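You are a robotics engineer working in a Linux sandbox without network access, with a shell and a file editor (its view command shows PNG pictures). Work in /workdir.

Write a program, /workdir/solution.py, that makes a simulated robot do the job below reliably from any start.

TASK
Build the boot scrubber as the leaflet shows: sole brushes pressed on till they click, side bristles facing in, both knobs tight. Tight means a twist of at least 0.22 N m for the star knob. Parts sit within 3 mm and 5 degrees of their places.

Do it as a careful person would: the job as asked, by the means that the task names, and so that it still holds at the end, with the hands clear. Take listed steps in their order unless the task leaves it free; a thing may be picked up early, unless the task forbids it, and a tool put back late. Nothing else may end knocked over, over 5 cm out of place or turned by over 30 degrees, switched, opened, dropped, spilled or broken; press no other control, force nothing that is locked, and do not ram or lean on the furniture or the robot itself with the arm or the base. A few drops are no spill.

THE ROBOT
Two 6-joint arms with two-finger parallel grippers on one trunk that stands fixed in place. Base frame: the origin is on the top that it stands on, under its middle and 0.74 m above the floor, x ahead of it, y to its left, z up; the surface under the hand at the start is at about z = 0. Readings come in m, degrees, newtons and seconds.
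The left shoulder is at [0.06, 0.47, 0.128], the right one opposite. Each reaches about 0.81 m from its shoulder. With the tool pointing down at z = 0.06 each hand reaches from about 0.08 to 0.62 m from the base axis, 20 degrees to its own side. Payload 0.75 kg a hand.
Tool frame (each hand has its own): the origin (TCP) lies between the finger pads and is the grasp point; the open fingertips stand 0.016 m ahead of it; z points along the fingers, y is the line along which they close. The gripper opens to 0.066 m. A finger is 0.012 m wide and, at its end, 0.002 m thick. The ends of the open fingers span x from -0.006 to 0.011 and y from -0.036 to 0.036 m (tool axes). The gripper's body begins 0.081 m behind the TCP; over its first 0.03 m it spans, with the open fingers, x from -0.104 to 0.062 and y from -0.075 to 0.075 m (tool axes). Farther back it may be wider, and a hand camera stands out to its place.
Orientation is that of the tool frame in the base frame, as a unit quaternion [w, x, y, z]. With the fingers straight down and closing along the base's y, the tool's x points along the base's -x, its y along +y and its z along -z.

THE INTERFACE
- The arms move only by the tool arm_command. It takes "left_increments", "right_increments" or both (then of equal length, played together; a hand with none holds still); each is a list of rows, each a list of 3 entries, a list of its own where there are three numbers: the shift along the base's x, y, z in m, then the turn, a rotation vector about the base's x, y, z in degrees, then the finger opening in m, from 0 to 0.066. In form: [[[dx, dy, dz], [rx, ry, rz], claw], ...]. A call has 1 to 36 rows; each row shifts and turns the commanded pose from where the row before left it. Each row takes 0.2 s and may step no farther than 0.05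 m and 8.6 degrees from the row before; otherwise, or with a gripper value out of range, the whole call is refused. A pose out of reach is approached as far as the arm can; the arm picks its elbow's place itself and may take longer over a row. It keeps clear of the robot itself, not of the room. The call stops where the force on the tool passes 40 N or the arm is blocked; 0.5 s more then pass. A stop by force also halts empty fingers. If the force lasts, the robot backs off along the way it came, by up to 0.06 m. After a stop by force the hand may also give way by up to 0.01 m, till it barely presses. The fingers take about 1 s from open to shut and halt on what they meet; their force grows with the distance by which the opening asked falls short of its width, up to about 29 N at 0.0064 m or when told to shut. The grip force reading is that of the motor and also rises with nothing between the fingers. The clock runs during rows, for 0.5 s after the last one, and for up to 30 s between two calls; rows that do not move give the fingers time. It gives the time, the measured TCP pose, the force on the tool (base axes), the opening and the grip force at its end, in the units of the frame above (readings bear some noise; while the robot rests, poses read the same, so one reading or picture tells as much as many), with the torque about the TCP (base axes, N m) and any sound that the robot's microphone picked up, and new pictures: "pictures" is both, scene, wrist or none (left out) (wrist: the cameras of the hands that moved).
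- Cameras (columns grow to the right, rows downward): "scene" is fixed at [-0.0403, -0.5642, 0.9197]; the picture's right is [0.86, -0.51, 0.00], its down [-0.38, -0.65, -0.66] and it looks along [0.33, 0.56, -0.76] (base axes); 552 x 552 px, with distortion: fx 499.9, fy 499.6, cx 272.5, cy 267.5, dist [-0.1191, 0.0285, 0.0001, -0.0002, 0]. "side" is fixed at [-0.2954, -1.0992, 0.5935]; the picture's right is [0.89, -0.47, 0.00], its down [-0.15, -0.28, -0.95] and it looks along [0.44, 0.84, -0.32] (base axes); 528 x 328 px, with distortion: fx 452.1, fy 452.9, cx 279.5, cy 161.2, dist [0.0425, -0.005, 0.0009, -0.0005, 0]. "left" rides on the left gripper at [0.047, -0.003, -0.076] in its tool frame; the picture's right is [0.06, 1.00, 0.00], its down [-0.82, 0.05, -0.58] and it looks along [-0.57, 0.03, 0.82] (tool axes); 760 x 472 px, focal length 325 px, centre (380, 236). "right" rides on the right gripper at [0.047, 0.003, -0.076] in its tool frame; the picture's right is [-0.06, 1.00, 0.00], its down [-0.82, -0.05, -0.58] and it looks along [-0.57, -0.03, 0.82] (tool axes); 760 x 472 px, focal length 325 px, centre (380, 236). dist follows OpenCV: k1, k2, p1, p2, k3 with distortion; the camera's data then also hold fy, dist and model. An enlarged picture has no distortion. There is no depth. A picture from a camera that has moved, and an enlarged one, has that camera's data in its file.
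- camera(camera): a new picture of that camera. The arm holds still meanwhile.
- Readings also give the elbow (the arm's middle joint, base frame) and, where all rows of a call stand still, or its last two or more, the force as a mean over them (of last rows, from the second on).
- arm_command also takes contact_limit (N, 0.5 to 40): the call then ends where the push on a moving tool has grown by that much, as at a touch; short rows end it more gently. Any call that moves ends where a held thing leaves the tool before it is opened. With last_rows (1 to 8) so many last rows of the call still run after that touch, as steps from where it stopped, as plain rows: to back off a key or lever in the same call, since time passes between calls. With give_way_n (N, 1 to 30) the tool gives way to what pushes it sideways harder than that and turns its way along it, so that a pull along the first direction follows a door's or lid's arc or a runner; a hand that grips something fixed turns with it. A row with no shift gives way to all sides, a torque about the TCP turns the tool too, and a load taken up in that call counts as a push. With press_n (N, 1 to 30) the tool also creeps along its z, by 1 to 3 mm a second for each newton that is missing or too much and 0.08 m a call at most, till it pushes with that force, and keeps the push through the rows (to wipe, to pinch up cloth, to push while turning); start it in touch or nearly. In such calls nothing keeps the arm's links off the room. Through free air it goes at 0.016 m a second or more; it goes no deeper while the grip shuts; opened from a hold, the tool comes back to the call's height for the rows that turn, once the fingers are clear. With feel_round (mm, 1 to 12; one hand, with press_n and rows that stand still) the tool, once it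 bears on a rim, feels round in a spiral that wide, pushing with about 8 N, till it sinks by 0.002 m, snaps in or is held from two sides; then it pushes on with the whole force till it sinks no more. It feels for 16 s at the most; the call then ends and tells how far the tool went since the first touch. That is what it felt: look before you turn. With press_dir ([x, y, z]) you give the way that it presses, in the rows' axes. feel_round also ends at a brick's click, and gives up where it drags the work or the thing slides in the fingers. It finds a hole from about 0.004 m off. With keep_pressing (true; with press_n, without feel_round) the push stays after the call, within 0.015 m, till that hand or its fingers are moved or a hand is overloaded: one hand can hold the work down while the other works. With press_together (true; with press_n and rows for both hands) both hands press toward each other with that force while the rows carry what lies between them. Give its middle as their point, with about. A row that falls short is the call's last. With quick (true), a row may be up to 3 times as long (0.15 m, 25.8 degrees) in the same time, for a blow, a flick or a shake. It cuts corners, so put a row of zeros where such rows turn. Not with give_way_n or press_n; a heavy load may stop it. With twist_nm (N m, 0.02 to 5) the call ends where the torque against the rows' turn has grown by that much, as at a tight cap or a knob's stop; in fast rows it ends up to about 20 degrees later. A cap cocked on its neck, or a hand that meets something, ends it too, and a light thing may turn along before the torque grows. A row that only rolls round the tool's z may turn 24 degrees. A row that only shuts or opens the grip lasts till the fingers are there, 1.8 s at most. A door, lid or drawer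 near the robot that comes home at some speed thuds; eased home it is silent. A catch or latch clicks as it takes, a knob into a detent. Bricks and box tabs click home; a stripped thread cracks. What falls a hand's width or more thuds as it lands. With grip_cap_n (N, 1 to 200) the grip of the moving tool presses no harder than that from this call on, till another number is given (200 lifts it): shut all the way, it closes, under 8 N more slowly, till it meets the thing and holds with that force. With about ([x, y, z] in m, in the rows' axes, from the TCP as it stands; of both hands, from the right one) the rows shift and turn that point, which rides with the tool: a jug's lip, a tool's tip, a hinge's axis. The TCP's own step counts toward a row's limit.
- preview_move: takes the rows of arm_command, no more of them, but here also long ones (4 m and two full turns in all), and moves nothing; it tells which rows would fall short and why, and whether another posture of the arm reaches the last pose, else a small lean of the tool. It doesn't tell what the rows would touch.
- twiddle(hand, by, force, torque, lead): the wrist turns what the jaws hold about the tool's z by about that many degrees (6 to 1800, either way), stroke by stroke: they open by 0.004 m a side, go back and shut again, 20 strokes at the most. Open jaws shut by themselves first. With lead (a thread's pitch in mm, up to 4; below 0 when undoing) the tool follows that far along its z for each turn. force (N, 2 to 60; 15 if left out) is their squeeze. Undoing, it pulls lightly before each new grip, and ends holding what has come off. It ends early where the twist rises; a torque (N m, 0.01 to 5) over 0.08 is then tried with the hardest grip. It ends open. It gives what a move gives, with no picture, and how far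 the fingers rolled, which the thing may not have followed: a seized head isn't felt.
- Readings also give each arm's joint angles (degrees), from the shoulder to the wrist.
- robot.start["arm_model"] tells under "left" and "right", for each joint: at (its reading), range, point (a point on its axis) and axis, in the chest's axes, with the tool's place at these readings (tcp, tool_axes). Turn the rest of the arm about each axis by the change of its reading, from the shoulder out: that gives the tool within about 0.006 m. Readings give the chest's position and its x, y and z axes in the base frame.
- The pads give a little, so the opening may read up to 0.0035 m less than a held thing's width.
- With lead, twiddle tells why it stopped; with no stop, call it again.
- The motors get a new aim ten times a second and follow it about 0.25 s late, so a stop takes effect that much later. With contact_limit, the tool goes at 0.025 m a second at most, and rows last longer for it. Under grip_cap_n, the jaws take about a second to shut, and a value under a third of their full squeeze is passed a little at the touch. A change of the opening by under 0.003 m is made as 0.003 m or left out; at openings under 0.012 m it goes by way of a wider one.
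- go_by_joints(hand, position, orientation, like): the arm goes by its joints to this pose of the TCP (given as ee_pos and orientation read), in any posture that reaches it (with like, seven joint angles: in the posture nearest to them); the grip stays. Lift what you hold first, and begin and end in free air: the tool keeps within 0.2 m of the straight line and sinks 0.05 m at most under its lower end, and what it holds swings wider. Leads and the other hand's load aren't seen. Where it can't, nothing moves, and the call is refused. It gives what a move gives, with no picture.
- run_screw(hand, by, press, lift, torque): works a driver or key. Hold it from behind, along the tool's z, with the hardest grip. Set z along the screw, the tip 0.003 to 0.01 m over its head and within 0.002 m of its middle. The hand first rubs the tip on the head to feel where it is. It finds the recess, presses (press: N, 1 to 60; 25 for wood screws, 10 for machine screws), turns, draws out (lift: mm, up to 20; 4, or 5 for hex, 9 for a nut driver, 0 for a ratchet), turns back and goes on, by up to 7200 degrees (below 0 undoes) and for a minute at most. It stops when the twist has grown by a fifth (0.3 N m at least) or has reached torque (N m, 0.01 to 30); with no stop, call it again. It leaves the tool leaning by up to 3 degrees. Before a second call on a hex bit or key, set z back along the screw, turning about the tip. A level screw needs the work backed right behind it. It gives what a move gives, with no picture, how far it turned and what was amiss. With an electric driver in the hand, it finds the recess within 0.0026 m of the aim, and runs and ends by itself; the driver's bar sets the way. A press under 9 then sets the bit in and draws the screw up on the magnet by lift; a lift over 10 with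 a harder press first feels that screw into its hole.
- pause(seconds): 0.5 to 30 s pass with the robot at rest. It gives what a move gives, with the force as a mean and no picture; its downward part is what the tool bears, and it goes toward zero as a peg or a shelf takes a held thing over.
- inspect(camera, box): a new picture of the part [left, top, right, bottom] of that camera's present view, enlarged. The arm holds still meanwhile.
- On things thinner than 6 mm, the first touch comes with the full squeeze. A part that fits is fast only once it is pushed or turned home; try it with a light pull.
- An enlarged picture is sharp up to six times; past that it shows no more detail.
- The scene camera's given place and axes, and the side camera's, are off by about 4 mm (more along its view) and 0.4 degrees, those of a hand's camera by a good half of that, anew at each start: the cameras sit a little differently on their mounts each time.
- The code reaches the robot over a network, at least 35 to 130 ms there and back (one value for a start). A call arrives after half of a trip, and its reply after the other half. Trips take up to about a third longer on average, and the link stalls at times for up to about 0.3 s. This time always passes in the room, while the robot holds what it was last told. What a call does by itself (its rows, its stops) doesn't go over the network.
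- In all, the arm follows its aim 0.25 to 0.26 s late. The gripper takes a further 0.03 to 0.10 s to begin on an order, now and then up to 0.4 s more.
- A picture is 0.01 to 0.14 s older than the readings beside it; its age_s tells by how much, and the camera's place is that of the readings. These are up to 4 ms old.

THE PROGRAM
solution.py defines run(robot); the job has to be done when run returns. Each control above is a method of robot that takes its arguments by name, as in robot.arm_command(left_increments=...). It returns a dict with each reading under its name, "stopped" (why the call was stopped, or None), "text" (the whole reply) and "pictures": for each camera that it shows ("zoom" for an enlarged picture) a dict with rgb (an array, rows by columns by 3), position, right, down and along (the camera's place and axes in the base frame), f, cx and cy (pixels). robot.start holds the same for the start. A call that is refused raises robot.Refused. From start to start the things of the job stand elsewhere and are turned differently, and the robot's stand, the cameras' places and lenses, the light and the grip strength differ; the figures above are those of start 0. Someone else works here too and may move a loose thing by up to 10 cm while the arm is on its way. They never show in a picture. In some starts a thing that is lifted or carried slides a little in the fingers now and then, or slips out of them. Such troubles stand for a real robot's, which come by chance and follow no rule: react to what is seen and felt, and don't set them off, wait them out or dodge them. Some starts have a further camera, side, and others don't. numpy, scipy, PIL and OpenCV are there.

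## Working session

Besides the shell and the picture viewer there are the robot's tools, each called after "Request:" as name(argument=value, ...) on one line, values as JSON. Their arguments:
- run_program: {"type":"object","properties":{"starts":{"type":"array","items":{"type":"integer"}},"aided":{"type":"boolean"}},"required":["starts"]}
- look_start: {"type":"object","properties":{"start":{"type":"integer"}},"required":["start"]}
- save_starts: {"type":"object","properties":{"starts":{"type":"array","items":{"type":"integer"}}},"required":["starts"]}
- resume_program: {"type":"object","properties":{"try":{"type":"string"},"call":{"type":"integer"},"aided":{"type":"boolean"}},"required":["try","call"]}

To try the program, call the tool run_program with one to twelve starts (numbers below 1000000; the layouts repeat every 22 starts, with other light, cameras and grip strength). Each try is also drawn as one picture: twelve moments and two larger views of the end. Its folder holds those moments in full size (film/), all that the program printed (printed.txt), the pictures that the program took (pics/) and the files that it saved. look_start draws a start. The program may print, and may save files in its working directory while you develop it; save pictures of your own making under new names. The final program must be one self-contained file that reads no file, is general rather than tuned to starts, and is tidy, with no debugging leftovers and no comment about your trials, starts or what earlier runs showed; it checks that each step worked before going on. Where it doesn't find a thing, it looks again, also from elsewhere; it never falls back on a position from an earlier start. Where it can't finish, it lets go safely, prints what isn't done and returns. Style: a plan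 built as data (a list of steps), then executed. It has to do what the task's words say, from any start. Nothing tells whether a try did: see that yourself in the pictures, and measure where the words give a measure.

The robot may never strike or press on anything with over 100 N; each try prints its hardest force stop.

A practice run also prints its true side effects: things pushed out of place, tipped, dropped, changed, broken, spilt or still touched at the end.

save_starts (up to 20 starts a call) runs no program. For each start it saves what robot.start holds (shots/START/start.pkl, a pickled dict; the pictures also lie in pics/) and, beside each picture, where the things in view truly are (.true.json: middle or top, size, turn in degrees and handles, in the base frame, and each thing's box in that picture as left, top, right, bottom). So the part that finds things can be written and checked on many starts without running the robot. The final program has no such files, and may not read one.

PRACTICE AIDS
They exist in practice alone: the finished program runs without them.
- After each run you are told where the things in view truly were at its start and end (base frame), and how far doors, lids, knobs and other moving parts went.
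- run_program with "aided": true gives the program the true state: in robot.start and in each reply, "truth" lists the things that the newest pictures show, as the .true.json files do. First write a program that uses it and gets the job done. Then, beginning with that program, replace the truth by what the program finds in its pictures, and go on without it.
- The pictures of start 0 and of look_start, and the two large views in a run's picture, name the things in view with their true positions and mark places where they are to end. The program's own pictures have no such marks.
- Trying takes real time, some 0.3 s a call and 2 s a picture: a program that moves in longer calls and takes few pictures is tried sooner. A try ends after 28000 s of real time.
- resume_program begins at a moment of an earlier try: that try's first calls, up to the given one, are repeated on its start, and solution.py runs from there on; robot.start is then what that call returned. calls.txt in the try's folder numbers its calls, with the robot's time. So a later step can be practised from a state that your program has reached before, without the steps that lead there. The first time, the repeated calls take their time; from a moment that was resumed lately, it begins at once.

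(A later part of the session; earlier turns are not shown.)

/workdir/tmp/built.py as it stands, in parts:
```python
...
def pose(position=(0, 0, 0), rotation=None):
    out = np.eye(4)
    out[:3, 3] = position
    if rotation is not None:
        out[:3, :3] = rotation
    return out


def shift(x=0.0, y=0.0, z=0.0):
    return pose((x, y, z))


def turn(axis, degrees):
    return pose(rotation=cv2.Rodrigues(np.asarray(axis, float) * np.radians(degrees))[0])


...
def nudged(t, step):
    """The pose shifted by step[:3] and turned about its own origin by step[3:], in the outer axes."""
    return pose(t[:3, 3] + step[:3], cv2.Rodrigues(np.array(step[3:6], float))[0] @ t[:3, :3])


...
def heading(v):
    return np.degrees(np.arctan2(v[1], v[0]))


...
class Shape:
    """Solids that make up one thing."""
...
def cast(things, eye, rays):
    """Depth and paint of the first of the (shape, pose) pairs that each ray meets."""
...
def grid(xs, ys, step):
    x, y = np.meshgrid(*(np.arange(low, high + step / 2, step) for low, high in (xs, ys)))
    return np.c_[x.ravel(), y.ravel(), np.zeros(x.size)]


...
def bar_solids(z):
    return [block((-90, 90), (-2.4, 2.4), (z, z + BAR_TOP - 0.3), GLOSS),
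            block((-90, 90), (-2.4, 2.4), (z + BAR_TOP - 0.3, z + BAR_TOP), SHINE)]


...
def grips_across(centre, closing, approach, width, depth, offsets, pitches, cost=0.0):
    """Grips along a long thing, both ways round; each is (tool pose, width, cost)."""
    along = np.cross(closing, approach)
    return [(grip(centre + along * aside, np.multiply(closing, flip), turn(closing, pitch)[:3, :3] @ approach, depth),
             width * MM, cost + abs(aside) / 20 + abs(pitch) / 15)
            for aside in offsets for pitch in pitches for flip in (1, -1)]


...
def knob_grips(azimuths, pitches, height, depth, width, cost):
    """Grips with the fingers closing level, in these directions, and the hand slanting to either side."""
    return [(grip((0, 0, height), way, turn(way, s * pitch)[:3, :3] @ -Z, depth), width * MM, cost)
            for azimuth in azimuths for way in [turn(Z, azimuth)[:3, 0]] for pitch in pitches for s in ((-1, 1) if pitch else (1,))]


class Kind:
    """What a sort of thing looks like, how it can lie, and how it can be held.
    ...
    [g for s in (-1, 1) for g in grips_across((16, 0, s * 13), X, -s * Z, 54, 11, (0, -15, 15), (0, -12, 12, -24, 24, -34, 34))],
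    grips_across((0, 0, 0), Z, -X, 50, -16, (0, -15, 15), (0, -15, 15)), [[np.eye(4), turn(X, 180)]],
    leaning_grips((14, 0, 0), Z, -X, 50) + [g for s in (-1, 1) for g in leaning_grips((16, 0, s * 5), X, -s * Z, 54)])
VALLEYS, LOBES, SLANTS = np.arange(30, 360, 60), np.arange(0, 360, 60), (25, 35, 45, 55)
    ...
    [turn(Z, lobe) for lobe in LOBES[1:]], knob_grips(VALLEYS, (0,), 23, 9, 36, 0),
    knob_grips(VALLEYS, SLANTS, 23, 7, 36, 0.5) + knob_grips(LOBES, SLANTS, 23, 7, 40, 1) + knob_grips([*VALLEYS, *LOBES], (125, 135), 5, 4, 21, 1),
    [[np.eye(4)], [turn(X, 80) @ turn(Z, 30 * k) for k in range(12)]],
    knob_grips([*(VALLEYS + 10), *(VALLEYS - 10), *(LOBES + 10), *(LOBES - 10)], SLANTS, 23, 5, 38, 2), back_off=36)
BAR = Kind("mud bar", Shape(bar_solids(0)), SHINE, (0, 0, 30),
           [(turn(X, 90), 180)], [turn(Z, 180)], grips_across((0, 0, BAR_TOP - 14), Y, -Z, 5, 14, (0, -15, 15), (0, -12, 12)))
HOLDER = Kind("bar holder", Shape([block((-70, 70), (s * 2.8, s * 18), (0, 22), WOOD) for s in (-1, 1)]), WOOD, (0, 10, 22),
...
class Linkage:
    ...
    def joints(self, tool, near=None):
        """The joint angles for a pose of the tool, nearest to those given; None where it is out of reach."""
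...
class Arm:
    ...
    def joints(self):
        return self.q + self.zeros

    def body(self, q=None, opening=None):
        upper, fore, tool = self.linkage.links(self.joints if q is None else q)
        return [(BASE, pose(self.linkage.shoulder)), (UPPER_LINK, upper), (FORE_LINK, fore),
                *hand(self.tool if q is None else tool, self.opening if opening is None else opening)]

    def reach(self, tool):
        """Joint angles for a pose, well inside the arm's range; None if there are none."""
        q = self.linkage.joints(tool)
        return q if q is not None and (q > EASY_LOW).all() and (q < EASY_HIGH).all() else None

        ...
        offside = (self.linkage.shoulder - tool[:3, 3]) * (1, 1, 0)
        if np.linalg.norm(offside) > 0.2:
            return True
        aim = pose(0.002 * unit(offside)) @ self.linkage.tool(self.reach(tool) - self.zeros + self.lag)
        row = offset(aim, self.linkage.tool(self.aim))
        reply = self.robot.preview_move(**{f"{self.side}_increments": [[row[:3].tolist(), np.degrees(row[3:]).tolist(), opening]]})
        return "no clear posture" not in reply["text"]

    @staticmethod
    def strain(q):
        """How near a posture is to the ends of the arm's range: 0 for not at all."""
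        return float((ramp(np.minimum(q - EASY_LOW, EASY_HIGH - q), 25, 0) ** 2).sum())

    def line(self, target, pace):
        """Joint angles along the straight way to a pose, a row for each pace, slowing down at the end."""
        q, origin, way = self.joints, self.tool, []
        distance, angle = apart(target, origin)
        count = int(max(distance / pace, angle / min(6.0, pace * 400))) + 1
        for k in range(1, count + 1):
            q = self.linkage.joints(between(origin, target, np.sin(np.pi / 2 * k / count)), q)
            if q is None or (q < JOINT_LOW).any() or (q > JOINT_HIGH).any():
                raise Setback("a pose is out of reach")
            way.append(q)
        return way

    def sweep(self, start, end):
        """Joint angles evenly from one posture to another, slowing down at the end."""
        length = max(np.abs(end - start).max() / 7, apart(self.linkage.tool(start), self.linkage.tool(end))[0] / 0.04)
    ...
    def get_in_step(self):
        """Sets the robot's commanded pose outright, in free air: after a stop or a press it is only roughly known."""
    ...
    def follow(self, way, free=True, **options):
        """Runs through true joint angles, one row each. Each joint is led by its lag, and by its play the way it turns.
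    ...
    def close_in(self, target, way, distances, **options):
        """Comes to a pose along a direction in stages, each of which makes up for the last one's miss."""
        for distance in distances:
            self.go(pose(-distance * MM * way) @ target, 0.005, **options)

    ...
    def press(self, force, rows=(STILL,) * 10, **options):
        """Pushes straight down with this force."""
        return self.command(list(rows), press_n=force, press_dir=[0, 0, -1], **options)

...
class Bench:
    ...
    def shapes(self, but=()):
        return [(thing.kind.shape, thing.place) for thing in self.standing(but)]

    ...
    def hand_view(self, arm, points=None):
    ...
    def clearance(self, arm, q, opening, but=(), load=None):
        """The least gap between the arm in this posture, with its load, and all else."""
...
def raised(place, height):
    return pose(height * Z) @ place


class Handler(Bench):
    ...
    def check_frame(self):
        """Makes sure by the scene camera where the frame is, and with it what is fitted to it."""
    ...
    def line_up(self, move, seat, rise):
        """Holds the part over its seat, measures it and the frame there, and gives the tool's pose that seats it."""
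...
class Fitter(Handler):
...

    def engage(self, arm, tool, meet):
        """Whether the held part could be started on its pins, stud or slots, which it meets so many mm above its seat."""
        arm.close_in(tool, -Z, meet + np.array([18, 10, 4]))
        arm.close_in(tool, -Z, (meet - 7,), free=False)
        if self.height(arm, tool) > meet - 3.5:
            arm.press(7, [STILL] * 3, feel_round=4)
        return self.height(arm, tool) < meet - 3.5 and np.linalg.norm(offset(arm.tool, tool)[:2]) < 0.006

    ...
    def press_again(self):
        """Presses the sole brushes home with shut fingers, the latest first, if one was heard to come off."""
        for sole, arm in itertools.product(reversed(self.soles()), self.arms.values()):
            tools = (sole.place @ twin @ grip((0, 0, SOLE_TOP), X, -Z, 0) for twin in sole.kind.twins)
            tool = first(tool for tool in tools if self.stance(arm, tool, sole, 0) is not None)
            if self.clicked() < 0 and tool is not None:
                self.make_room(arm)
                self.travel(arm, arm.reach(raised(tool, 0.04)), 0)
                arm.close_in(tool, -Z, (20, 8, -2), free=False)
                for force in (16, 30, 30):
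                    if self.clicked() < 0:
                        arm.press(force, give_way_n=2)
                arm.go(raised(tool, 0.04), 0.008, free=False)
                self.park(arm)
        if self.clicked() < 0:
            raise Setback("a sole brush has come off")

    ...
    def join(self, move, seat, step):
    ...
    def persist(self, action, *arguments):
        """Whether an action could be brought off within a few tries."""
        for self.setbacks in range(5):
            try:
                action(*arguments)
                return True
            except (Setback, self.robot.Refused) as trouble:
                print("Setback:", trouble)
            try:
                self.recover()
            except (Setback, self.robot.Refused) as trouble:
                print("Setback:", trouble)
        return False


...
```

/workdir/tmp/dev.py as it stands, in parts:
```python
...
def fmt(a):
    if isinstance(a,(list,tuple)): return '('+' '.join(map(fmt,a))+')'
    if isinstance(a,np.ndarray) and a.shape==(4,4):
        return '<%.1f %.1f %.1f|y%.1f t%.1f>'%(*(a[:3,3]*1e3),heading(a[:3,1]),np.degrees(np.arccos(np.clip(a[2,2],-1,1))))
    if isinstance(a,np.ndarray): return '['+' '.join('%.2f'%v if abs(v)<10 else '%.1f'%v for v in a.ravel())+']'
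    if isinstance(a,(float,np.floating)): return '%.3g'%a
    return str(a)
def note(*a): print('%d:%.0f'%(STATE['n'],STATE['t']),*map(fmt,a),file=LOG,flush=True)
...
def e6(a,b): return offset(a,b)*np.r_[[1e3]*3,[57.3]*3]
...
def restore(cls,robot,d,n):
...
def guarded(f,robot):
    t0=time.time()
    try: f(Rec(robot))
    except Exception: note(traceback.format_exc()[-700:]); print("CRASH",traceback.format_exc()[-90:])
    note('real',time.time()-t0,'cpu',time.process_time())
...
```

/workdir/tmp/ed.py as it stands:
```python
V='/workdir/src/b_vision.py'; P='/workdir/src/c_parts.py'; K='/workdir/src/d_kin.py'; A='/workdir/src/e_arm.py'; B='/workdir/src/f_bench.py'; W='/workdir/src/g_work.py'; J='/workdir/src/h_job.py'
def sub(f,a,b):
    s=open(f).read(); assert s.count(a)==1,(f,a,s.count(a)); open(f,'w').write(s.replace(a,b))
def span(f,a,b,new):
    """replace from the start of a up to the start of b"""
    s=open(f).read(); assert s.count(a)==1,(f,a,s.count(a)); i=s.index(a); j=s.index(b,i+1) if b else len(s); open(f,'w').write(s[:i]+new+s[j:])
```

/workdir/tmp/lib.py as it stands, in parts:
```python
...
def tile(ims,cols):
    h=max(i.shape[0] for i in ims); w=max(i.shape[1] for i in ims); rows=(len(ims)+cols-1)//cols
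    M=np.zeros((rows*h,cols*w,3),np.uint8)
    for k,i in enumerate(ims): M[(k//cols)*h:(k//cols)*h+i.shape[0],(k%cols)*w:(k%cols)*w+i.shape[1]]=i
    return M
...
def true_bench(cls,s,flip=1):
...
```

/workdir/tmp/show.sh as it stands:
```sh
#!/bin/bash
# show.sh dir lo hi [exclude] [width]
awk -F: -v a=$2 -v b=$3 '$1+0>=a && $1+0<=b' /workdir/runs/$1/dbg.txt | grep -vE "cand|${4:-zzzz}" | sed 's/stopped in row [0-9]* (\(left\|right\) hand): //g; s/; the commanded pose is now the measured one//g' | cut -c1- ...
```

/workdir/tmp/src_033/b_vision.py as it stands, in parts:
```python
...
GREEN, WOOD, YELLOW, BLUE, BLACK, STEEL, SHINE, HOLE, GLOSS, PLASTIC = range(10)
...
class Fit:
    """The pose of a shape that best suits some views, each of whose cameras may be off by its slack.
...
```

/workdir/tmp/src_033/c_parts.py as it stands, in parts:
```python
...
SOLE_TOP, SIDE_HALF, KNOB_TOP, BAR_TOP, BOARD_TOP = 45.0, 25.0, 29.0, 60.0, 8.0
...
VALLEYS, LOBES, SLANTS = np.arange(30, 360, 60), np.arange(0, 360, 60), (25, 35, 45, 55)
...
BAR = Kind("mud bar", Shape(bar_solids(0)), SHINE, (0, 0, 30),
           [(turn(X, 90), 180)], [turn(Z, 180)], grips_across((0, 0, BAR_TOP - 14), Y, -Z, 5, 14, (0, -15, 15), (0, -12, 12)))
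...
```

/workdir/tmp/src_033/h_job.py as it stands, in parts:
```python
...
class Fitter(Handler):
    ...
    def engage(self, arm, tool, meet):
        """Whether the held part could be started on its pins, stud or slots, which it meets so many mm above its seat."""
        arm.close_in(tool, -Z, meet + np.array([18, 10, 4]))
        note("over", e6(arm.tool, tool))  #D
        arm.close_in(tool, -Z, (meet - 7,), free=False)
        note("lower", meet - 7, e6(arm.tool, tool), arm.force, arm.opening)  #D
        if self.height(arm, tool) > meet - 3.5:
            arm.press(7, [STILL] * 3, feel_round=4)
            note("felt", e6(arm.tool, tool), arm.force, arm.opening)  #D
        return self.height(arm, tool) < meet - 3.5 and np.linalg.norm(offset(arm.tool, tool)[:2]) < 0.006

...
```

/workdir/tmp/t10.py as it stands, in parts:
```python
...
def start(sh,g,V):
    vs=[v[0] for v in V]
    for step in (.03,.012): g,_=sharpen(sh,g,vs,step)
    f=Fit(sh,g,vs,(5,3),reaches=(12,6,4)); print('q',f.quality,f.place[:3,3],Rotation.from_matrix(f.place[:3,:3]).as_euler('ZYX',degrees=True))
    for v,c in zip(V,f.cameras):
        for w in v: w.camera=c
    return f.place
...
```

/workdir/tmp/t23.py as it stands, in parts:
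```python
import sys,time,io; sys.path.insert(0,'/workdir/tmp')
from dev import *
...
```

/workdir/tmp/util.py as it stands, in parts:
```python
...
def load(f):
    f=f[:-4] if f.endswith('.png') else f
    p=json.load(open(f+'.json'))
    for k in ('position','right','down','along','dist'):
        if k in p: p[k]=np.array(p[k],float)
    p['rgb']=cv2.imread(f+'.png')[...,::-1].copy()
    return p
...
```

```bash
cd /workdir; cat > tmp/e1.py <<'E'
import sys; sys.path.insert(0,'/workdir/tmp')
from ed import *
sub(P,'''    grips_across((0, 0, 0), Z, -X, 50, -16, (0, -15, 15), (0, -15, 15)), [[np.eye(4), turn(X, 180)]],
''','''    grips_across((31, 0, 0), Z, -X, 45, 11, (0, -15, 15), (0, -12, 12, -24, 24)),
    [[np.eye(4), turn(X, 180)], [turn(Y, -30), turn(Y, -30) @ turn(X, 180)]],
''')
sub(P,'''    knob_grips(VALLEYS, SLANTS, 23, 7, 36, 0.5) + knob_grips(LOBES, SLANTS, 23, 7, 40, 1) + knob_grips([*VALLEYS, *LOBES], (125, 135), 5, 4, 21, 1),
''','''    [*knob_grips(VALLEYS, SLANTS, 23, 7, 36, 0.5), *knob_grips(LOBES, SLANTS, 23, 7, 40, 1),
     *knob_grips([*VALLEYS, *LOBES], (125, 135), 1.5, 5, 21, 1)],
''')
sub(P,'''BAR = Kind("mud bar", Shape(bar_solids(0)), SHINE, (0, 0, 30),
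           [(turn(X, 90), 180)], [turn(Z, 180)], grips_across((0, 0, BAR_TOP - 14), Y, -Z, 5, 14, (0, -15, 15), (0, -12, 12)))''',
'''BAR = Kind("mud bar", Shape(bar_solids(0)), SHINE, (0, 0, 30), [(turn(X, 90), 180)], [turn(Z, 180)],
           grips_across((0, 0, BAR_TOP - 14), Y, -Z, 5, 14, (0, -15, 15), (0, -12, 12, -24, 24, -34, 34)))''')
sub(J,'''    def engage(self, arm, tool, meet):''','''    @staticmethod
    def stir_down(arm, tool, top, bottom):
        """Lowers a long part while stirring it, mostly lengthwise, so that both its ends find their slots."""
        axes, way = (tool @ arm.load[1])[:3, :3], []
        for k, height in enumerate(np.linspace(top, bottom, 34)):
            swing, phase = min(1, (k + 1) / 4, (33 - k) / 3), 2 * np.pi * k / 8
            aside = axes @ (4 * np.cos(phase), 1.2 * np.sin(phase), 0)
            step = np.r_[(swing * aside + height * Z) * MM, swing * np.radians(0.7) * np.sin(1.45 * phase) * Z]
            way.append(arm.linkage.joints(nudged(tool, step), arm.joints))
        arm.follow(way, free=False)

    def engage(self, arm, tool, meet):''')
sub(J,'''        note("over", e6(arm.tool, tool))  #D
''','''        note("over", e6(arm.tool, tool))  #D
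        if arm.load[0].kind is BAR:
            self.stir_down(arm, tool, meet + 2, meet - 7)
''')
sub(J,"Presses the sole brushes home with shut fingers, the latest first, if one was heard to come off.","Presses the sole brushes home with shut fingers, one after the other, if one was heard to come off.")
sub(J,"for self.setbacks in range(5):","for self.setbacks in range(8):")
E
python tmp/e1.py; cat > solution.py <<'E'
import sys; sys.path.insert(0,'/workdir/tmp')
from dev import *
def go(robot):
    b,m=restore(Fitter,robot,'030_start33',367); move=b.last_move; arm=move.arm; seat=m['seat']; bar=arm.load[0]
    for err in ((0,0,0),(2,0,0),(-2,0,0),(3.5,0,0),(-3.5,0,0),(0,0,1.3),(0,0,-1.3),(0,1.5,0),(0,-1.5,0),(1,1,1),(-1,-1,1)):
        tool=b.line_up(move,seat,.06); hold=arm.load[1]; F=b.frame.place
        tool=nudged(tool,np.r_[F[:3,:3]@[err[0]*MM,err[1]*MM,0],0,0,np.radians(err[2])])
        arm.close_in(tool,-Z,34.5+np.array([18,10,4]))
        b.stir_down(arm,tool,36.5,27.5)
        arm.close_in(tool,-Z,(27,),free=False)
        fit=Fit(BAR.shape,arm.tool@hold,[b.hand_view(arm)],((1,.5,1),(.5,5,.5)),b.shapes(),axes=arm.tool)
        e=e6(inv(arm.tool)@fit.place,hold); was=b.frame.place; b.check_frame()
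        note('RESULT',err,'h %.1f pivot %.1f q %.2f'%(b.height(arm,tool),e[4],fit.quality),'frame',e6(b.frame.place,was)[[0,1,5]],'tilt',np.degrees(np.arccos(-arm.tool[2,2])))
        arm.load=bar,inv(arm.tool)@fit.place
        arm.go(raised(arm.tool,.025),.008)
def run(robot): guarded(go,robot)
E
grep RESULT runs/032_start33/dbg.txt | cut -c1-120; python tmp/t23.py 8 7 18
```

```text
379:769 RESULT 0 0 (0 0 0) h 28.9 pivot -1.5 q 0.84 frame [0.83 2.12 0.06] tilt 1.21
392:782 RESULT 0 0 (2 0 0) h 29.1 pivot -2.6 q 0.85 frame [0.37 1.21 0.01] tilt 0.863
405:795 RESULT 0 0 (-2 0 0) h 26.6 pivot 0.9 q 0.85 frame [0.43 1.48 0.03] tilt 4.39
418:808 RESULT 0 0 (0 0 1.3) h 28.6 pivot -1.7 q 0.87 frame [0.32 1.22 0.02] tilt 3.87
431:820 RESULT 0 0 (0 0 -1.3) h 29.5 pivot -1.4 q 0.90 frame [0.41 1.56 -0.01] tilt 6.49
444:833 RESULT 0 0 (0 1.5 0) h 28.7 pivot -3.5 q 0.90 frame [0.52 1.92 -0.02] tilt 9.04
457:846 RESULT 0 0 (0 -1.5 0) h 27.7 pivot 1.8 q 0.90 frame [0.58 2.07 -0.00] tilt 13
471:866 RESULT 2 0 (0 0 0) h 27.2 pivot 1.3 q 0.87 frame [0.41 1.68 -0.01] tilt 13
485:886 RESULT 2 0 (2 0 0) h 28.3 pivot -0.2 q 0.87 frame [0.43 1.75 -0.01] tilt 13.3
499:906 RESULT 2 0 (-2 0 0) h 26.6 pivot 7.7 q 0.72 frame [0.44 1.81 -0.00] tilt 12.5
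513:926 RESULT 2 0 (0 0 1.3) h 27.8 pivot -3.6 q 0.87 frame [0.28 1.23 0.01] tilt 3.73
527:946 RESULT 2 0 (0 0 -1.3) h 27.5 pivot -0.5 q 0.89 frame [0.53 1.96 -0.01] tilt 8
541:966 RESULT 2 0 (0 1.5 0) h 27.7 pivot 5.6 q 0.89 frame [0.52 1.90 0.00] tilt 12.3
555:987 RESULT 2 0 (0 -1.5 0) h 26.1 pivot 2.3 q 0.89 frame [0.48 1.79 -0.01] tilt 9.99
569:1006 RESULT 2 1 (0 0 0) h 26.6 pivot 1.5 q 0.81 frame [0.34 1.49 -0.01] tilt 10.6
583:1026 RESULT 2 1 (2 0 0) h 25.5 pivot 1.1 q 0.86 frame [0.44 1.87 0.01] tilt 9.91
597:1046 RESULT 2 1 (-2 0 0) h 26.1 pivot 6.1 q 0.70 frame [0.35 1.51 0.00] tilt 10.3
611:1067 RESULT 2 1 (0 0 1.3) h 26.1 pivot -2.5 q 0.86 frame [0.25 0.78 0.06] tilt 2.26
625:1087 RESULT 2 1 (0 0 -1.3) h 25.7 pivot 0.6 q 0.89 frame [0.42 1.92 -0.03] tilt 5.43
639:1107 RESULT 2 1 (0 1.5 0) h 26.8 pivot 2.2 q 0.88 frame [0.37 1.59 -0.02] tilt 5.49
653:1127 RESULT 2 1 (0 -1.5 0) h 26.2 pivot -1.4 q 0.88 frame [0.38 1.62 -0.00] tilt 4.39
8 ye:l(55,46,-0)L bl:l(34,34,8)L[4s] bl:l(29,35,8)L[4s] mu:L si:r(35,-11,0)L si:R st:l(41,40,8)L+l st:L+l
7 ye:l(44,21,-0)L[4s] bl:l(47,49,0)L bl:l(44,49,0)L mu:L si:R si:R st:L+l st:L+l
18 ye:L bl:l(25,37,8)L[4s] bl:l(33,34,8)L[6s] mu:L si:L si:r(30,-13,0)R st:L+l st:L+l
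```

Request:
resume_program(try="030_start33", call=367)

```text
start 33: the program ran to its end; ended at 981 s after 154 calls; force stops 0; side effects: wj scraper is still touched; picture: runs/034_start33/film.png
truly, at the start (base frame, m): scrubber frame middle [0.278, 0.113, 0.061], turned -96.0 degrees; mud bar middle [0.443, 0.099, 0.038], turned -98.0 degrees; blue side brush middle [0.399, -0.145, 0.03], turned 102.0 degrees; blue side brush middle [0.171, -0.175, 0.033], turned 85.0 degrees; black sole brush middle [0.256, 0.45, 0.025], turned 152.0 degrees; yellow sole brush middle [0.3, 0.336, 0.025], turned -86.0 degrees; black sole brush middle [0.487, 0.483, 0.024], turned 50.0 degrees; star knob middle [0.447, 0.25, 0.015], turned -168.0 degrees; star knob middle [0.456, 0.404, 0.023], turned -173.0 degrees; sole brush board middle [0.37, 0.389, 0.004], turned -84.0 degrees; yellow glove cap middle [0.4, -0.385, 0.036], turned -90.0 degrees; blower unit middle [0.316, -0.6, 0.043], turned -90.0 degrees; blue filter cover middle [0.26, -0.348, 0.022], turned -90.0 degrees; orange boot nozzle middle [0.383, -0.311, 0.048], turned -90.0 degrees; short tube middle [0.475, -0.385, 0.052], turned -90.0 degrees; long tube middle [0.475, -0.311, 0.082], turned -90.0 degrees
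truly, at the end (base frame, m): scrubber frame middle [0.278, 0.113, 0.061], turned -96.0 degrees; mud bar middle [0.189, 0.121, 0.087], turned -95.0 degrees; blue side brush middle [0.399, -0.145, 0.03], turned 102.0 degrees; blue side brush middle [0.171, -0.175, 0.033], turned 85.0 degrees; black sole brush middle [0.3, 0.161, 0.031], turned 84.0 degrees; yellow sole brush middle [0.296, 0.112, 0.031], turned -96.0 degrees; black sole brush middle [0.291, 0.062, 0.031], turned -96.0 degrees; star knob middle [0.447, 0.25, 0.015], turned -168.0 degrees; star knob middle [0.456, 0.404, 0.023], turned -173.0 degrees; bar holder middle [0.44, 0.1, 0.011], turned -98.0 degrees; side brush board middle [0.258, -0.155, 0.015], turned -98.0 degrees; blower unit middle [0.316, -0.6, 0.043], turned -90.0 degrees; yellow glove cap middle [0.4, -0.385, 0.036], turned -90.0 degrees; blue filter cover middle [0.26, -0.348, 0.022], turned -90.0 degrees; sole brush board middle [0.37, 0.389, 0.004], turned -84.0 degrees; orange boot nozzle middle [0.383, -0.311, 0.048], turned -90.0 degrees
```

```bash
cd /workdir; grep RESULT runs/034_start33/dbg.txt | cut -c1-120
```

```text
380:776 RESULT (0 0 0) h 27.2 pivot -3.9 q 0.81 frame [0.82 1.98 0.07] tilt 1.22
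394:796 RESULT (2 0 0) h 25.8 pivot -6.1 q 0.86 frame [0.50 1.77 -0.04] tilt 3.95
408:817 RESULT (-2 0 0) h 26.4 pivot -4.8 q 0.89 frame [0.56 1.95 -0.03] tilt 9.34
422:837 RESULT (3.5 0 0) h 26.0 pivot -5.2 q 0.89 frame [0.57 1.89 0.00] tilt 14.1
436:858 RESULT (-3.5 0 0) h 25.9 pivot 6.1 q 0.90 frame [0.45 1.63 -0.02] tilt 19.2
450:878 RESULT (0 0 1.3) h 26.4 pivot -6.2 q 0.90 frame [0.29 1.20 0.01] tilt 12
464:898 RESULT (0 0 -1.3) h 27.1 pivot 5.5 q 0.89 frame [0.62 2.07 -0.02] tilt 18.3
478:918 RESULT (0 1.5 0) h 28.6 pivot 6.5 q 0.76 frame [0.15 0.81 0.01] tilt 12.8
492:938 RESULT (0 -1.5 0) h 27.3 pivot 7.1 q 0.71 frame [0.49 1.71 -0.03] tilt 6.55
506:958 RESULT (1 1 1) h 26.3 pivot -5.2 q 0.87 frame [0.31 0.83 0.07] tilt 2.65
520:979 RESULT (-1 -1 1) h 27.6 pivot -3.9 q 0.89 frame [0.49 1.74 0.01] tilt 4.03
```

```bash
cd /workdir; tmp/show.sh 034_start33 367 424 "in step|route" 190; ls runs/034_start33 | head -30
```

```text
368:0 frame 0.846 [-0.03 0.06 -0.00 -0.00 -0.01 -0.01]
373:762 measure (0.83 0.813 0.85) [0.13 1.06 -0.27 0.03 0.06 -0.06] (0.808 0.842) [1.14 -0.51 0.56 0.31 1.00 -0.01]
380:776 frame 0.762 [0.82 1.98 -0.02 -0.00 -0.02 0.07]
380:776 RESULT (0 0 0) h 27.2 pivot -3.9 q 0.81 frame [0.82 1.98 0.07] tilt 1.22
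382:778 frame 0.791 [-0.33 -1.12 -0.01 0.00 0.01 -0.03]
387:782 measure (0.851 0.833 0.855) [-0.15 0.68 -0.27 0.04 0.05 -0.06] (0.815 0.814) [-1.96 -0.09 0.58 -0.02 -0.56 -0.10]
394:796 frame 0.876 [0.50 1.77 -0.03 -0.00 -0.01 -0.04]
394:796 RESULT (2 0 0) h 25.8 pivot -6.1 q 0.86 frame [0.50 1.77 -0.04] tilt 3.95
396:798 frame 0.788 [-0.40 -1.57 -0.01 0.00 0.00 0.05]
401:803 measure (0.84 0.814 0.853) [-0.02 0.94 0.10 0.08 0.02 -0.04] (0.87 0.805) [-3.01 -0.01 0.03 -0.06 0.45 0.09]
408:817 frame 0.861 [0.56 1.95 -0.03 -0.00 -0.02 -0.03]
408:817 RESULT (-2 0 0) h 26.4 pivot -4.8 q 0.89 frame [0.56 1.95 -0.03] tilt 9.34
410:819 frame 0.803 [-0.46 -1.75 -0.01 -0.00 0.01 0.01]
415:823 measure (0.871 0.815 0.891) [-0.03 0.78 0.40 0.07 0.05 -0.08] (0.869 0.834) [-3.84 -0.01 -0.39 0.11 -0.17 0.02]
422:837 frame 0.875 [0.57 1.89 -0.03 -0.00 -0.01 0.00]
422:837 RESULT (3.5 0 0) h 26.0 pivot -5.2 q 0.89 frame [0.57 1.89 0.00] tilt 14.1
424:839 frame 0.906 [-0.45 -1.57 -0.02 0.00 0.00 0.02]
calls.txt
dbg.txt
film
film.png
log.pkl
pics
printed.txt
s373_hover.jpg
s387_hover.jpg
s401_hover.jpg
s415_hover.jpg
s429_hover.jpg
s443_hover.jpg
s457_hover.jpg
s471_hover.jpg
s485_hover.jpg
s499_hover.jpg
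s513_hover.jpg
seeks.pkl
solution.py
```

View /workdir/runs/034_start33/s373_hover.jpg

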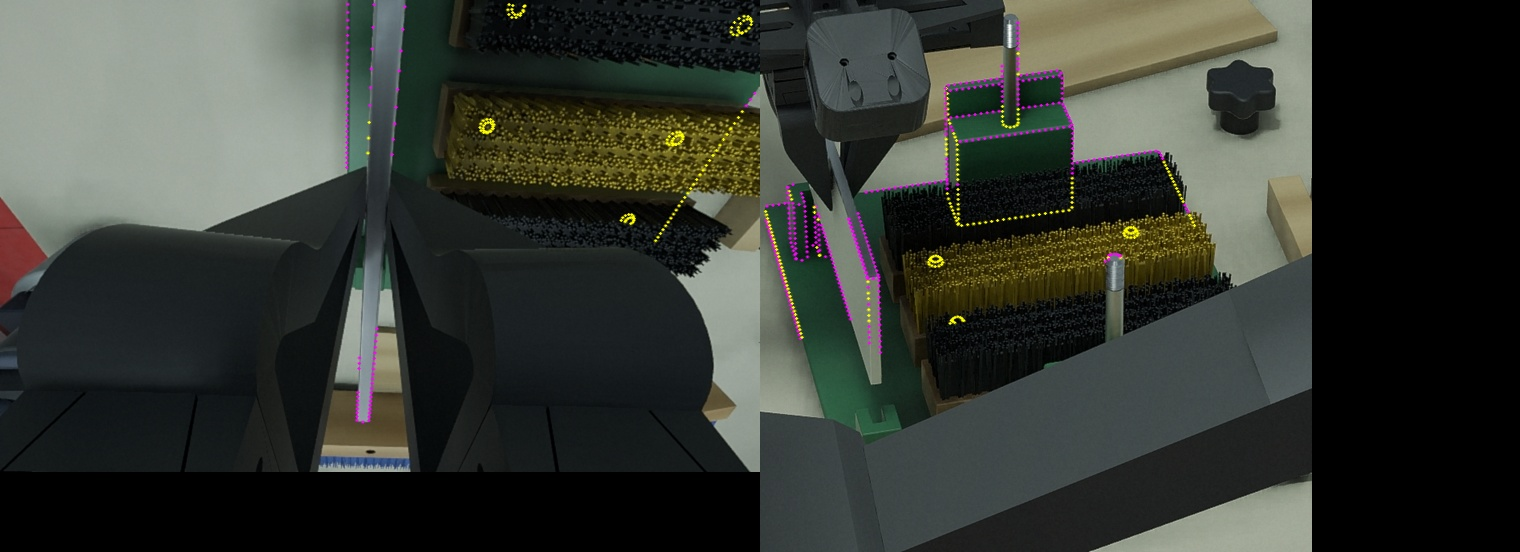

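```bash
cd /workdir; ls runs/034_start33/film | head -3; python - <<'E'
import sys; sys.path.insert(0,'/workdir/tmp')
from dev import *
import glob
f=sorted(glob.glob('/workdir/runs/034_start33/film/*'))[0]
a=cv2.imread(f); b=cv2.imread('/workdir/start0/pics/000_scene.png'); print(a.shape)
cv2.imwrite('/workdir/tmp/x.png',tile([cv2.resize(a,None,fx=552/a.shape[0],fy=552/a.shape[0]),b],2))
S=pickle.load(open('/workdir/runs/030_start33/k367.pkl','rb')); print([ (a['side'],a['q'].round(),fmt(a['reading'])) for a in S['arms']])
E
```

```text
00_753s.png
01_795s.png
02_795s.png
(400, 640, 3)
[('left', array([ 43.,  39.,  54.,   4.,  89., -54.]), '<440.1 100.8 111.7|y-6.6 t175.6>'), ('right', array([ -8., -24.,  95.,  -1., 108.,  -6.]), '<274.1 -502.5 323.7|y87.6 t178.9>')]
```

View /workdir/tmp/x.png

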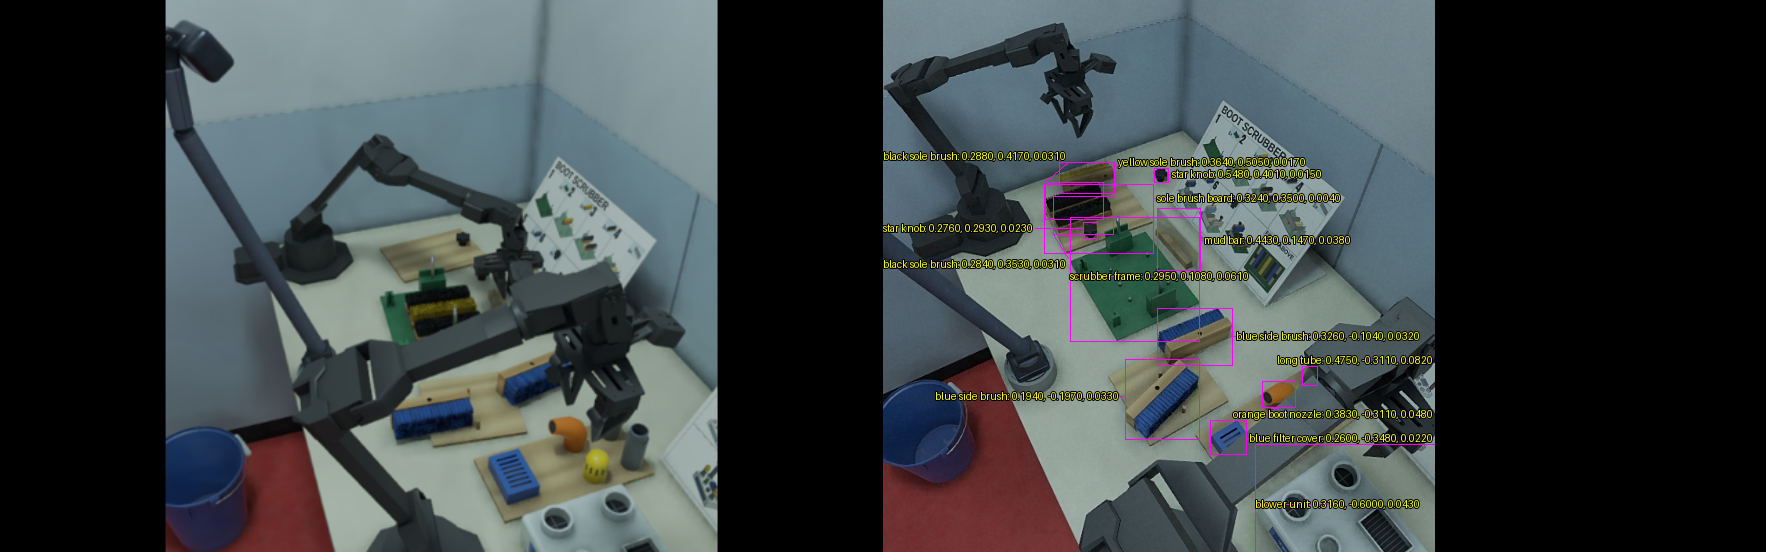

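```bash
cd /workdir; ls shots | wc -l; cat > tmp/t50.py <<'E'
import sys; sys.path.insert(0,'/workdir/tmp')
from dev import *
import glob
cams={}
for d in glob.glob('/workdir/shots/*/start.pkl'):
    s=pickle.load(open(d,'rb')); cams[int(d.split('/')[-2])]=(np.array(s['pictures']['scene']['position']),s['pictures'].get('side',{}).get('position'))
for d in glob.glob('/workdir/runs/030*/log.pkl'):
    s=pickle.load(open(d,'rb')); cams[int(d.split('/')[-2].split('start')[1])]=(np.array(s['pictures']['scene']['position']),s['pictures'].get('side',{}).get('position'))
b=true_bench(Bench,0); a=b.right
pts=grid((.12,.45),(-.03,.26),.02); pts2=grid((.1,.5),(-.27,-.03),.02)
opts={'now':a.reach(PARKED['right'])}
for n,p in dict(a=(.24,-.62,.30),b=(.18,-.66,.30),c=(.10,-.72,.28),d=(.22,-.55,.22),e=(.16,-.62,.2),f=(.3,-.7,.3)).items():
    t=shift(*p)@turn(Z,heading(np.array(p)-a.linkage.shoulder))@DOWN; opts[n]=a.reach(t); print(n,p,opts[n] is not None and (opts[n].round(),round(b.clearance(a,opts[n],WIDE),3)))
for s in sorted(cams):
    eye=cams[s][0]
    print(s,eye.round(2),cams[s][1] is not None,' '.join('%s %2.0f/%2.0f'%(n,*[100*np.isfinite(cast(a.body(q,WIDE),eye,P-eye)[0]).mean() for P in (pts,pts2)]) for n,q in opts.items() if q is not None))
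E
python tmp/t50.py
```

```text
40
a (0.24, -0.62, 0.3) (array([-40., -22.,  98.,  -0., 104.,  -0.]), 0.03)
b (0.18, -0.66, 0.3) (array([-58., -24., 100.,   0., 104.,  -0.]), 0.03)
c (0.1, -0.72, 0.28) (array([-81., -19., 100.,  -0.,  99.,  -0.]), 0.03)
d (0.22, -0.55, 0.22) (array([-27., -35., 122.,   0.,  92.,  -0.]), 0.03)
e (0.16, -0.62, 0.2) (array([-56., -34., 126.,  -0.,  88.,   0.]), 0.03)
f (0.3, -0.7, 0.3) (array([-44.,  -4.,  80.,   0., 103.,   0.]), 0.03)
0 [-0.04 -0.56  0.92] True now  0/ 0 a  0/ 3 b  0/ 7 c  0/14 d  0/ 0 e  0/ 6 f  0/ 0
1 [-0.1  -0.6   0.86] True now  0/17 a  0/22 b  0/31 c  0/36 d  0/ 8 e  0/25 f  0/ 4
2 [-0.31 -0.5   0.81] True now  0/ 0 a  0/15 b  0/29 c  0/23 d  0/15 e  0/50 f  0/ 0
3 [-0.06 -0.46  1.  ] True now  0/ 0 a  0/ 0 b  0/ 0 c  0/ 3 d  0/ 0 e  0/ 1 f  0/ 0
4 [-0.54 -0.93  1.41] True now  0/33 a  0/39 b  0/43 c  0/37 d  0/34 e  0/48 f  0/14
5 [-0.11 -0.64  0.88] True now  0/34 a  0/30 b  0/38 c  0/43 d  0/14 e  1/30 f  0/11
6 [-0.18 -0.49  0.91] True now  0/ 0 a  0/ 3 b  0/12 c  0/11 d  0/ 1 e  0/15 f  0/ 0
7 [-0.53 -0.74  1.58] True now  0/ 0 a  0/ 7 b  0/13 c  0/11 d  0/ 5 e  0/19 f  0/ 0
8 [-0.28 -0.5   0.83] True now  0/ 0 a  0/12 b  0/27 c  0/22 d  0/11 e  0/44 f  0/ 0
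9 [-0.2  -0.57  0.86] True now  0/ 4 a  0/25 b  0/38 c  0/32 d  0/14 e  0/39 f  0/ 1
10 [-0.14 -0.44  0.97] True now  0/ 0 a  0/ 0 b  0/ 2 c  0/ 2 d  0/ 0 e  0/ 4 f  0/ 0
11 [-0.1  -0.54  0.92] True now  0/ 0 a  0/ 4 b  0/11 c  0/16 d  0/ 0 e  0/11 f  0/ 0
12 [-0.08 -0.6   0.89] True now  0/13 a  0/15 b  0/21 c  0/28 d  0/ 4 e  0/16 f  0/ 2
13 [-0.14 -0.63  0.83] True now  0/40 a  0/47 b  1/56 c  1/55 d  0/26 e  4/45 f  0/16
14 [-0.12 -0.47  0.98] True now  0/ 0 a  0/ 0 b  0/ 2 c  0/ 4 d  0/ 0 e  0/ 4 f  0/ 0
15 [-0.49 -1.1   1.29] True now  0/66 a  7/74 b 12/72 c 10/59 d  4/70 e 17/65 f  0/48
16 [-0.13 -0.64  0.83] True now  0/44 a  0/47 b  1/55 c  1/55 d  0/26 e  4/43 f  0/18
17 [-0.12 -0.61  0.85] True now  0/27 a  0/30 b  0/41 c  0/43 d  0/14 e  0/34 f  0/ 8
18 [-0.15 -0.63  0.88] True now  0/30 a  0/33 b  0/44 c  0/43 d  0/17 e  0/37 f  0/10
19 [-0.06 -0.67  0.84] True now  0/56 a  0/39 b  1/42 c  4/47 d  0/21 e  2/27 f  0/26
20 [-0.06 -0.55  0.95] True now  0/ 0 a  0/ 2 b  0/ 5 c  0/11 d  0/ 0 e  0/ 5 f  0/ 0
21 [-0.04 -0.48  1.02] True now  0/ 0 a  0/ 0 b  0/ 0 c  0/ 2 d  0/ 0 e  0/ 0 f  0/ 0
22 [-0.06 -0.59  0.89] True now  0/ 4 a  0/11 b  0/17 c  0/23 d  0/ 2 e  0/13 f  0/ 2
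23 [-0.26 -0.54  0.79] True now  0/ 5 a  0/32 b  0/46 c  0/38 d  0/26 e  0/63 f  0/ 1
24 [-0.34 -0.57  0.71] True now  0/22 a  0/41 b  1/49 c  0/29 d  0/72 e 14/74 f  0/ 1
25 [-0.22 -0.56  0.83] True now  0/10 a  0/32 b  0/45 c  0/38 d  0/20 e  0/50 f  0/ 2
26 [-0.28 -0.51  1.31] True now  0/ 0 a  0/ 0 b  0/ 2 c  0/ 2 d  0/ 0 e  0/ 5 f  0/ 0
27 [-0.47 -1.25  1.18] True now 39/40 a 47/47 b 52/53 c 40/67 d 40/63 e 55/74 f 16/49
28 [-0.07 -0.41  1.03] True now  0/ 0 a  0/ 0 b  0/ 0 c  0/ 0 d  0/ 0 e  0/ 0 f  0/ 0
29 [-0.32 -0.79  1.12] True now  0/41 a  0/44 b  0/50 c  0/41 d  0/31 e  1/47 f  0/16
30 [-0.02 -0.6   0.91] True now  0/ 4 a  0/ 6 b  0/10 c  0/16 d  0/ 0 e  0/ 6 f  0/ 1
31 [-0.11 -0.64  0.84] True now  0/44 a  0/41 b  0/48 c  1/52 d  0/21 e  3/36 f  0/18
32 [ 0.04 -0.57  0.96] True now  0/ 0 a  0/ 0 b  0/ 0 c  0/ 4 d  0/ 0 e  0/ 0 f  0/ 0
33 [-0.11 -1.01  0.95] True now 57/33 a 44/64 b 40/75 c 39/57 d 19/74 e 23/55 f 27/85
34 [-0.11 -0.7   1.27] True now  0/ 1 a  0/ 4 b  0/ 7 c  0/11 d  0/ 0 e  0/ 5 f  0/ 0
35 [-0.22 -0.76  1.18] True now  0/26 a  0/22 b  0/28 c  0/29 d  0/12 e  0/24 f  0/ 7
36 [-0.33 -0.54  0.79] True now  0/ 4 a  0/27 b  0/40 c  0/28 d  0/33 e  0/67 f  0/ 0
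37 [-0.38 -0.78  1.05] True now  0/47 a  0/56 b  0/63 c  0/52 d  0/48 e  4/64 f  0/20
38 [-0.18 -0.66  0.77] True now  0/79 a 10/95 b 23/97 c 18/82 d  4/72 e 27/73 f  0/40
39 [-0.15 -0.63  1.3 ] True now  0/ 0 a  0/ 1 b  0/ 5 c  0/ 8 d  0/ 0 e  0/ 4 f  0/ 0
40 [-0.63 -1.13  1.22] True now  6/57 a 17/56 b 21/56 c 14/59 d 17/73 e 32/70 f  1/41
```

```bash
cd /workdir; cat > solution.py <<'E'
import sys; sys.path.insert(0,'/workdir/tmp')
from dev import *
def stir(arm,tool,meet,radius=2,yaw=1,n=34):
    arm.close_in(tool,-Z,meet+np.array([18,10,4]))
    way=[]
    for k in range(n):
        a=2*np.pi*k/8; g=min(1,(k+1)/4,(n-1-k)/3)
        way.append(arm.linkage.joints(nudged(tool,np.r_[g*radius*MM*np.cos(a),g*radius*MM*np.sin(a),(meet+2-9*k/n)*MM,0,0,g*np.radians(yaw)*np.sin(2*np.pi*k/5.5)]),arm.joints))
    arm.follow(way,free=False)
def tilted(arm,tool,meet):
    hold=arm.load[1]
    def held(x,y,z,yaw,tilt): return tool@hold@at(90+x,y,z)@turn(Z,yaw)@turn(Y,tilt)@at(-90)@inv(hold)
    arm.close_in(held(-3.5,0,0,0,4),-Z,meet+np.array([18,10,4]))
    way=[held(-3.5,1.5*np.sin(np.pi*k/3),meet+2-8*k/18,0,4) for k in range(1,19)]
    way+=[held(x,0,meet-6,0,4) for x in np.linspace(-2.5,3,6)]
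    way+=[held(3,0,meet-6,0.6*np.sin(np.pi*k/3),4-4.5*k/24) for k in range(1,25)]
    arm.follow([arm.linkage.joints(t,arm.joints) for t in way],free=False)
def go(robot):
    b,m=restore(Fitter,robot,'030_start33',367); move=b.last_move; arm=move.arm; seat=m['seat']; bar=arm.load[0]; hold0=arm.load[1]
    for f in (tilted,stir):
      for err in ((0,0,0),(2,0,0),(-2,0,0),(3.5,0,0),(-3.5,0,0),(0,0,1.3),(0,0,-1.3),(0,1.5,0),(0,-1.5,0)):
        tool=b.line_up(move,seat,.06); hold=arm.load[1]; F=b.frame.place; t0=tool
        tool=nudged(tool,np.r_[F[:3,:3]@[err[0]*MM,err[1]*MM,0],0,0,np.radians(err[2])])
        f(arm,tool,34.5)
        arm.close_in(tool,-Z,(24,),free=False)
        fit=Fit(BAR.shape,arm.tool@hold,[b.hand_view(arm)],((1,.5,1),(.5,5,.5)),b.shapes(),axes=arm.tool)
        e=e6(inv(arm.tool)@fit.place,hold); h=b.height(arm,tool)
        for _ in range(2): arm.press(6,[STILL]*18,give_way_n=2)
        note('RESULT',f.__name__,err,'h %.1f pivot %.1f end %.1f'%(h,e[4],b.height(arm,tool)),'tilt',np.degrees(np.arccos(-arm.tool[2,2])),'inhand',e6(hold,hold0)[[0,2,4]])
        ok=b.height(arm,tool)<4
        arm.go(raised(t0,.06),.008); arm.get_in_step()
        if not ok:
            t=pose(F[:3,1]*.006)@pose(t0[:3,3],(F@seat@inv(hold0))[:3,:3])
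            arm.close_in(t,-Z,(55,45,32),free=False); arm.press(10); arm.go(raised(t,.06),.008); arm.load=bar,hold0
def run(robot): guarded(go,robot)
E
```

```text
(no output)
```

Request:
resume_program(try="030_start33", call=367)

```text
start 33: the program ran to its end; ended at 1389 s after 332 calls; force stops 0; side effects: wj scraper is still touched; picture: runs/035_start33/film.png
truly, at the start (base frame, m): scrubber frame middle [0.278, 0.113, 0.061], turned -96.0 degrees; mud bar middle [0.443, 0.099, 0.038], turned -98.0 degrees; blue side brush middle [0.399, -0.145, 0.03], turned 102.0 degrees; blue side brush middle [0.171, -0.175, 0.033], turned 85.0 degrees; black sole brush middle [0.256, 0.45, 0.025], turned 152.0 degrees; yellow sole brush middle [0.3, 0.336, 0.025], turned -86.0 degrees; black sole brush middle [0.487, 0.483, 0.024], turned 50.0 degrees; star knob middle [0.447, 0.25, 0.015], turned -168.0 degrees; star knob middle [0.456, 0.404, 0.023], turned -173.0 degrees; sole brush board middle [0.37, 0.389, 0.004], turned -84.0 degrees; yellow glove cap middle [0.4, -0.385, 0.036], turned -90.0 degrees; blower unit middle [0.316, -0.6, 0.043], turned -90.0 degrees; blue filter cover middle [0.26, -0.348, 0.022], turned -90.0 degrees; orange boot nozzle middle [0.383, -0.311, 0.048], turned -90.0 degrees; short tube middle [0.475, -0.385, 0.052], turned -90.0 degrees; long tube middle [0.475, -0.311, 0.082], turned -90.0 degrees
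truly, at the end (base frame, m): scrubber frame middle [0.278, 0.113, 0.061], turned -96.0 degrees; mud bar middle [0.194, 0.126, 0.088], turned -95.0 degrees; blue side brush middle [0.399, -0.145, 0.03], turned 102.0 degrees; blue side brush middle [0.171, -0.175, 0.033], turned 85.0 degrees; black sole brush middle [0.3, 0.161, 0.031], turned 84.0 degrees; yellow sole brush middle [0.296, 0.112, 0.031], turned -96.0 degrees; black sole brush middle [0.291, 0.062, 0.031], turned -96.0 degrees; star knob middle [0.447, 0.25, 0.015], turned -168.0 degrees; star knob middle [0.456, 0.404, 0.023], turned -173.0 degrees; bar holder middle [0.44, 0.1, 0.011], turned -98.0 degrees; side brush board middle [0.258, -0.155, 0.015], turned -98.0 degrees; blower unit middle [0.316, -0.6, 0.043], turned -90.0 degrees; sole brush board middle [0.37, 0.389, 0.004], turned -84.0 degrees; yellow glove cap middle [0.4, -0.385, 0.036], turned -90.0 degrees; blue filter cover middle [0.26, -0.348, 0.022], turned -90.0 degrees; orange boot nozzle middle [0.383, -0.311, 0.048], turned -90.0 degrees
```

```bash
cd /workdir; grep -E "RESULT|Error|SETB" runs/035_start33/dbg.txt | cut -c1-130
```

```text
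382:788 RESULT tilted (0 0 0) h 24.5 pivot 1.3 end 1.8 tilt 3.36 inhand [1.17 0.56 0.99]
399:822 RESULT tilted (2 0 0) h 24.3 pivot 2.2 end 1.7 tilt 4.84 inhand [1.78 0.74 2.72]
416:855 RESULT tilted (-2 0 0) h 24.3 pivot 1.1 end 1.6 tilt 5.63 inhand [3.47 0.81 4.81]
433:889 RESULT tilted (3.5 0 0) h 28.3 pivot -3.0 end 18.1 tilt 7.4 inhand [3.82 0.78 4.60]
456:932 RESULT tilted (-3.5 0 0) h 25.5 pivot 1.3 end 1.4 tilt 1.68 inhand [1.12 0.34 0.97]
473:966 RESULT tilted (0 0 1.3) h 25.7 pivot 1.3 end 1.5 tilt 0.773 inhand [-0.09 0.43 -1.00]
490:999 RESULT tilted (0 0 -1.3) h 24.4 pivot 2.0 end 1.5 tilt 2.84 inhand [1.01 0.35 -0.01]
507:1032 RESULT tilted (0 1.5 0) h 24.1 pivot 0.3 end 1.6 tilt 3.08 inhand [2.64 -0.15 2.44]
524:1065 RESULT tilted (0 -1.5 0) h 23.7 pivot 1.2 end 1.6 tilt 5.77 inhand [3.31 -0.14 3.92]
540:1095 RESULT stir (0 0 0) h 27.0 pivot -0.6 end 1.8 tilt 7.72 inhand [4.35 -0.22 4.97]
556:1125 RESULT stir (2 0 0) h 25.6 pivot -5.4 end 17.7 tilt 5.55 inhand [4.99 -0.16 5.62]
578:1165 RESULT stir (-2 0 0) h 25.1 pivot 1.6 end 0.8 tilt 0.663 inhand [1.90 -0.05 0.26]
594:1195 RESULT stir (3.5 0 0) h 25.0 pivot -5.8 end 17.9 tilt 0.472 inhand [0.95 -0.29 -0.56]
616:1236 RESULT stir (-3.5 0 0) h 23.7 pivot -2.9 end 16.3 tilt 14.1 inhand [-5.83 0.71 -15.3]
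638:1278 RESULT stir (0 0 1.3) h 24.1 pivot 0.0 end 0.6 tilt 10.7 inhand [-5.52 -0.42 -11.8]
654:1307 RESULT stir (0 0 -1.3) h 26.4 pivot 6.6 end 16.9 tilt 10.7 inhand [-5.52 -1.19 -11.4]
676:1347 RESULT stir (0 1.5 0) h 24.9 pivot 1.4 end 1.2 tilt 2.71 inhand [1.49 -0.64 1.01]
692:1378 RESULT stir (0 -1.5 0) h 27.5 pivot -3.4 end 17.6 tilt 4.3 inhand [2.85 -0.78 3.21]
```

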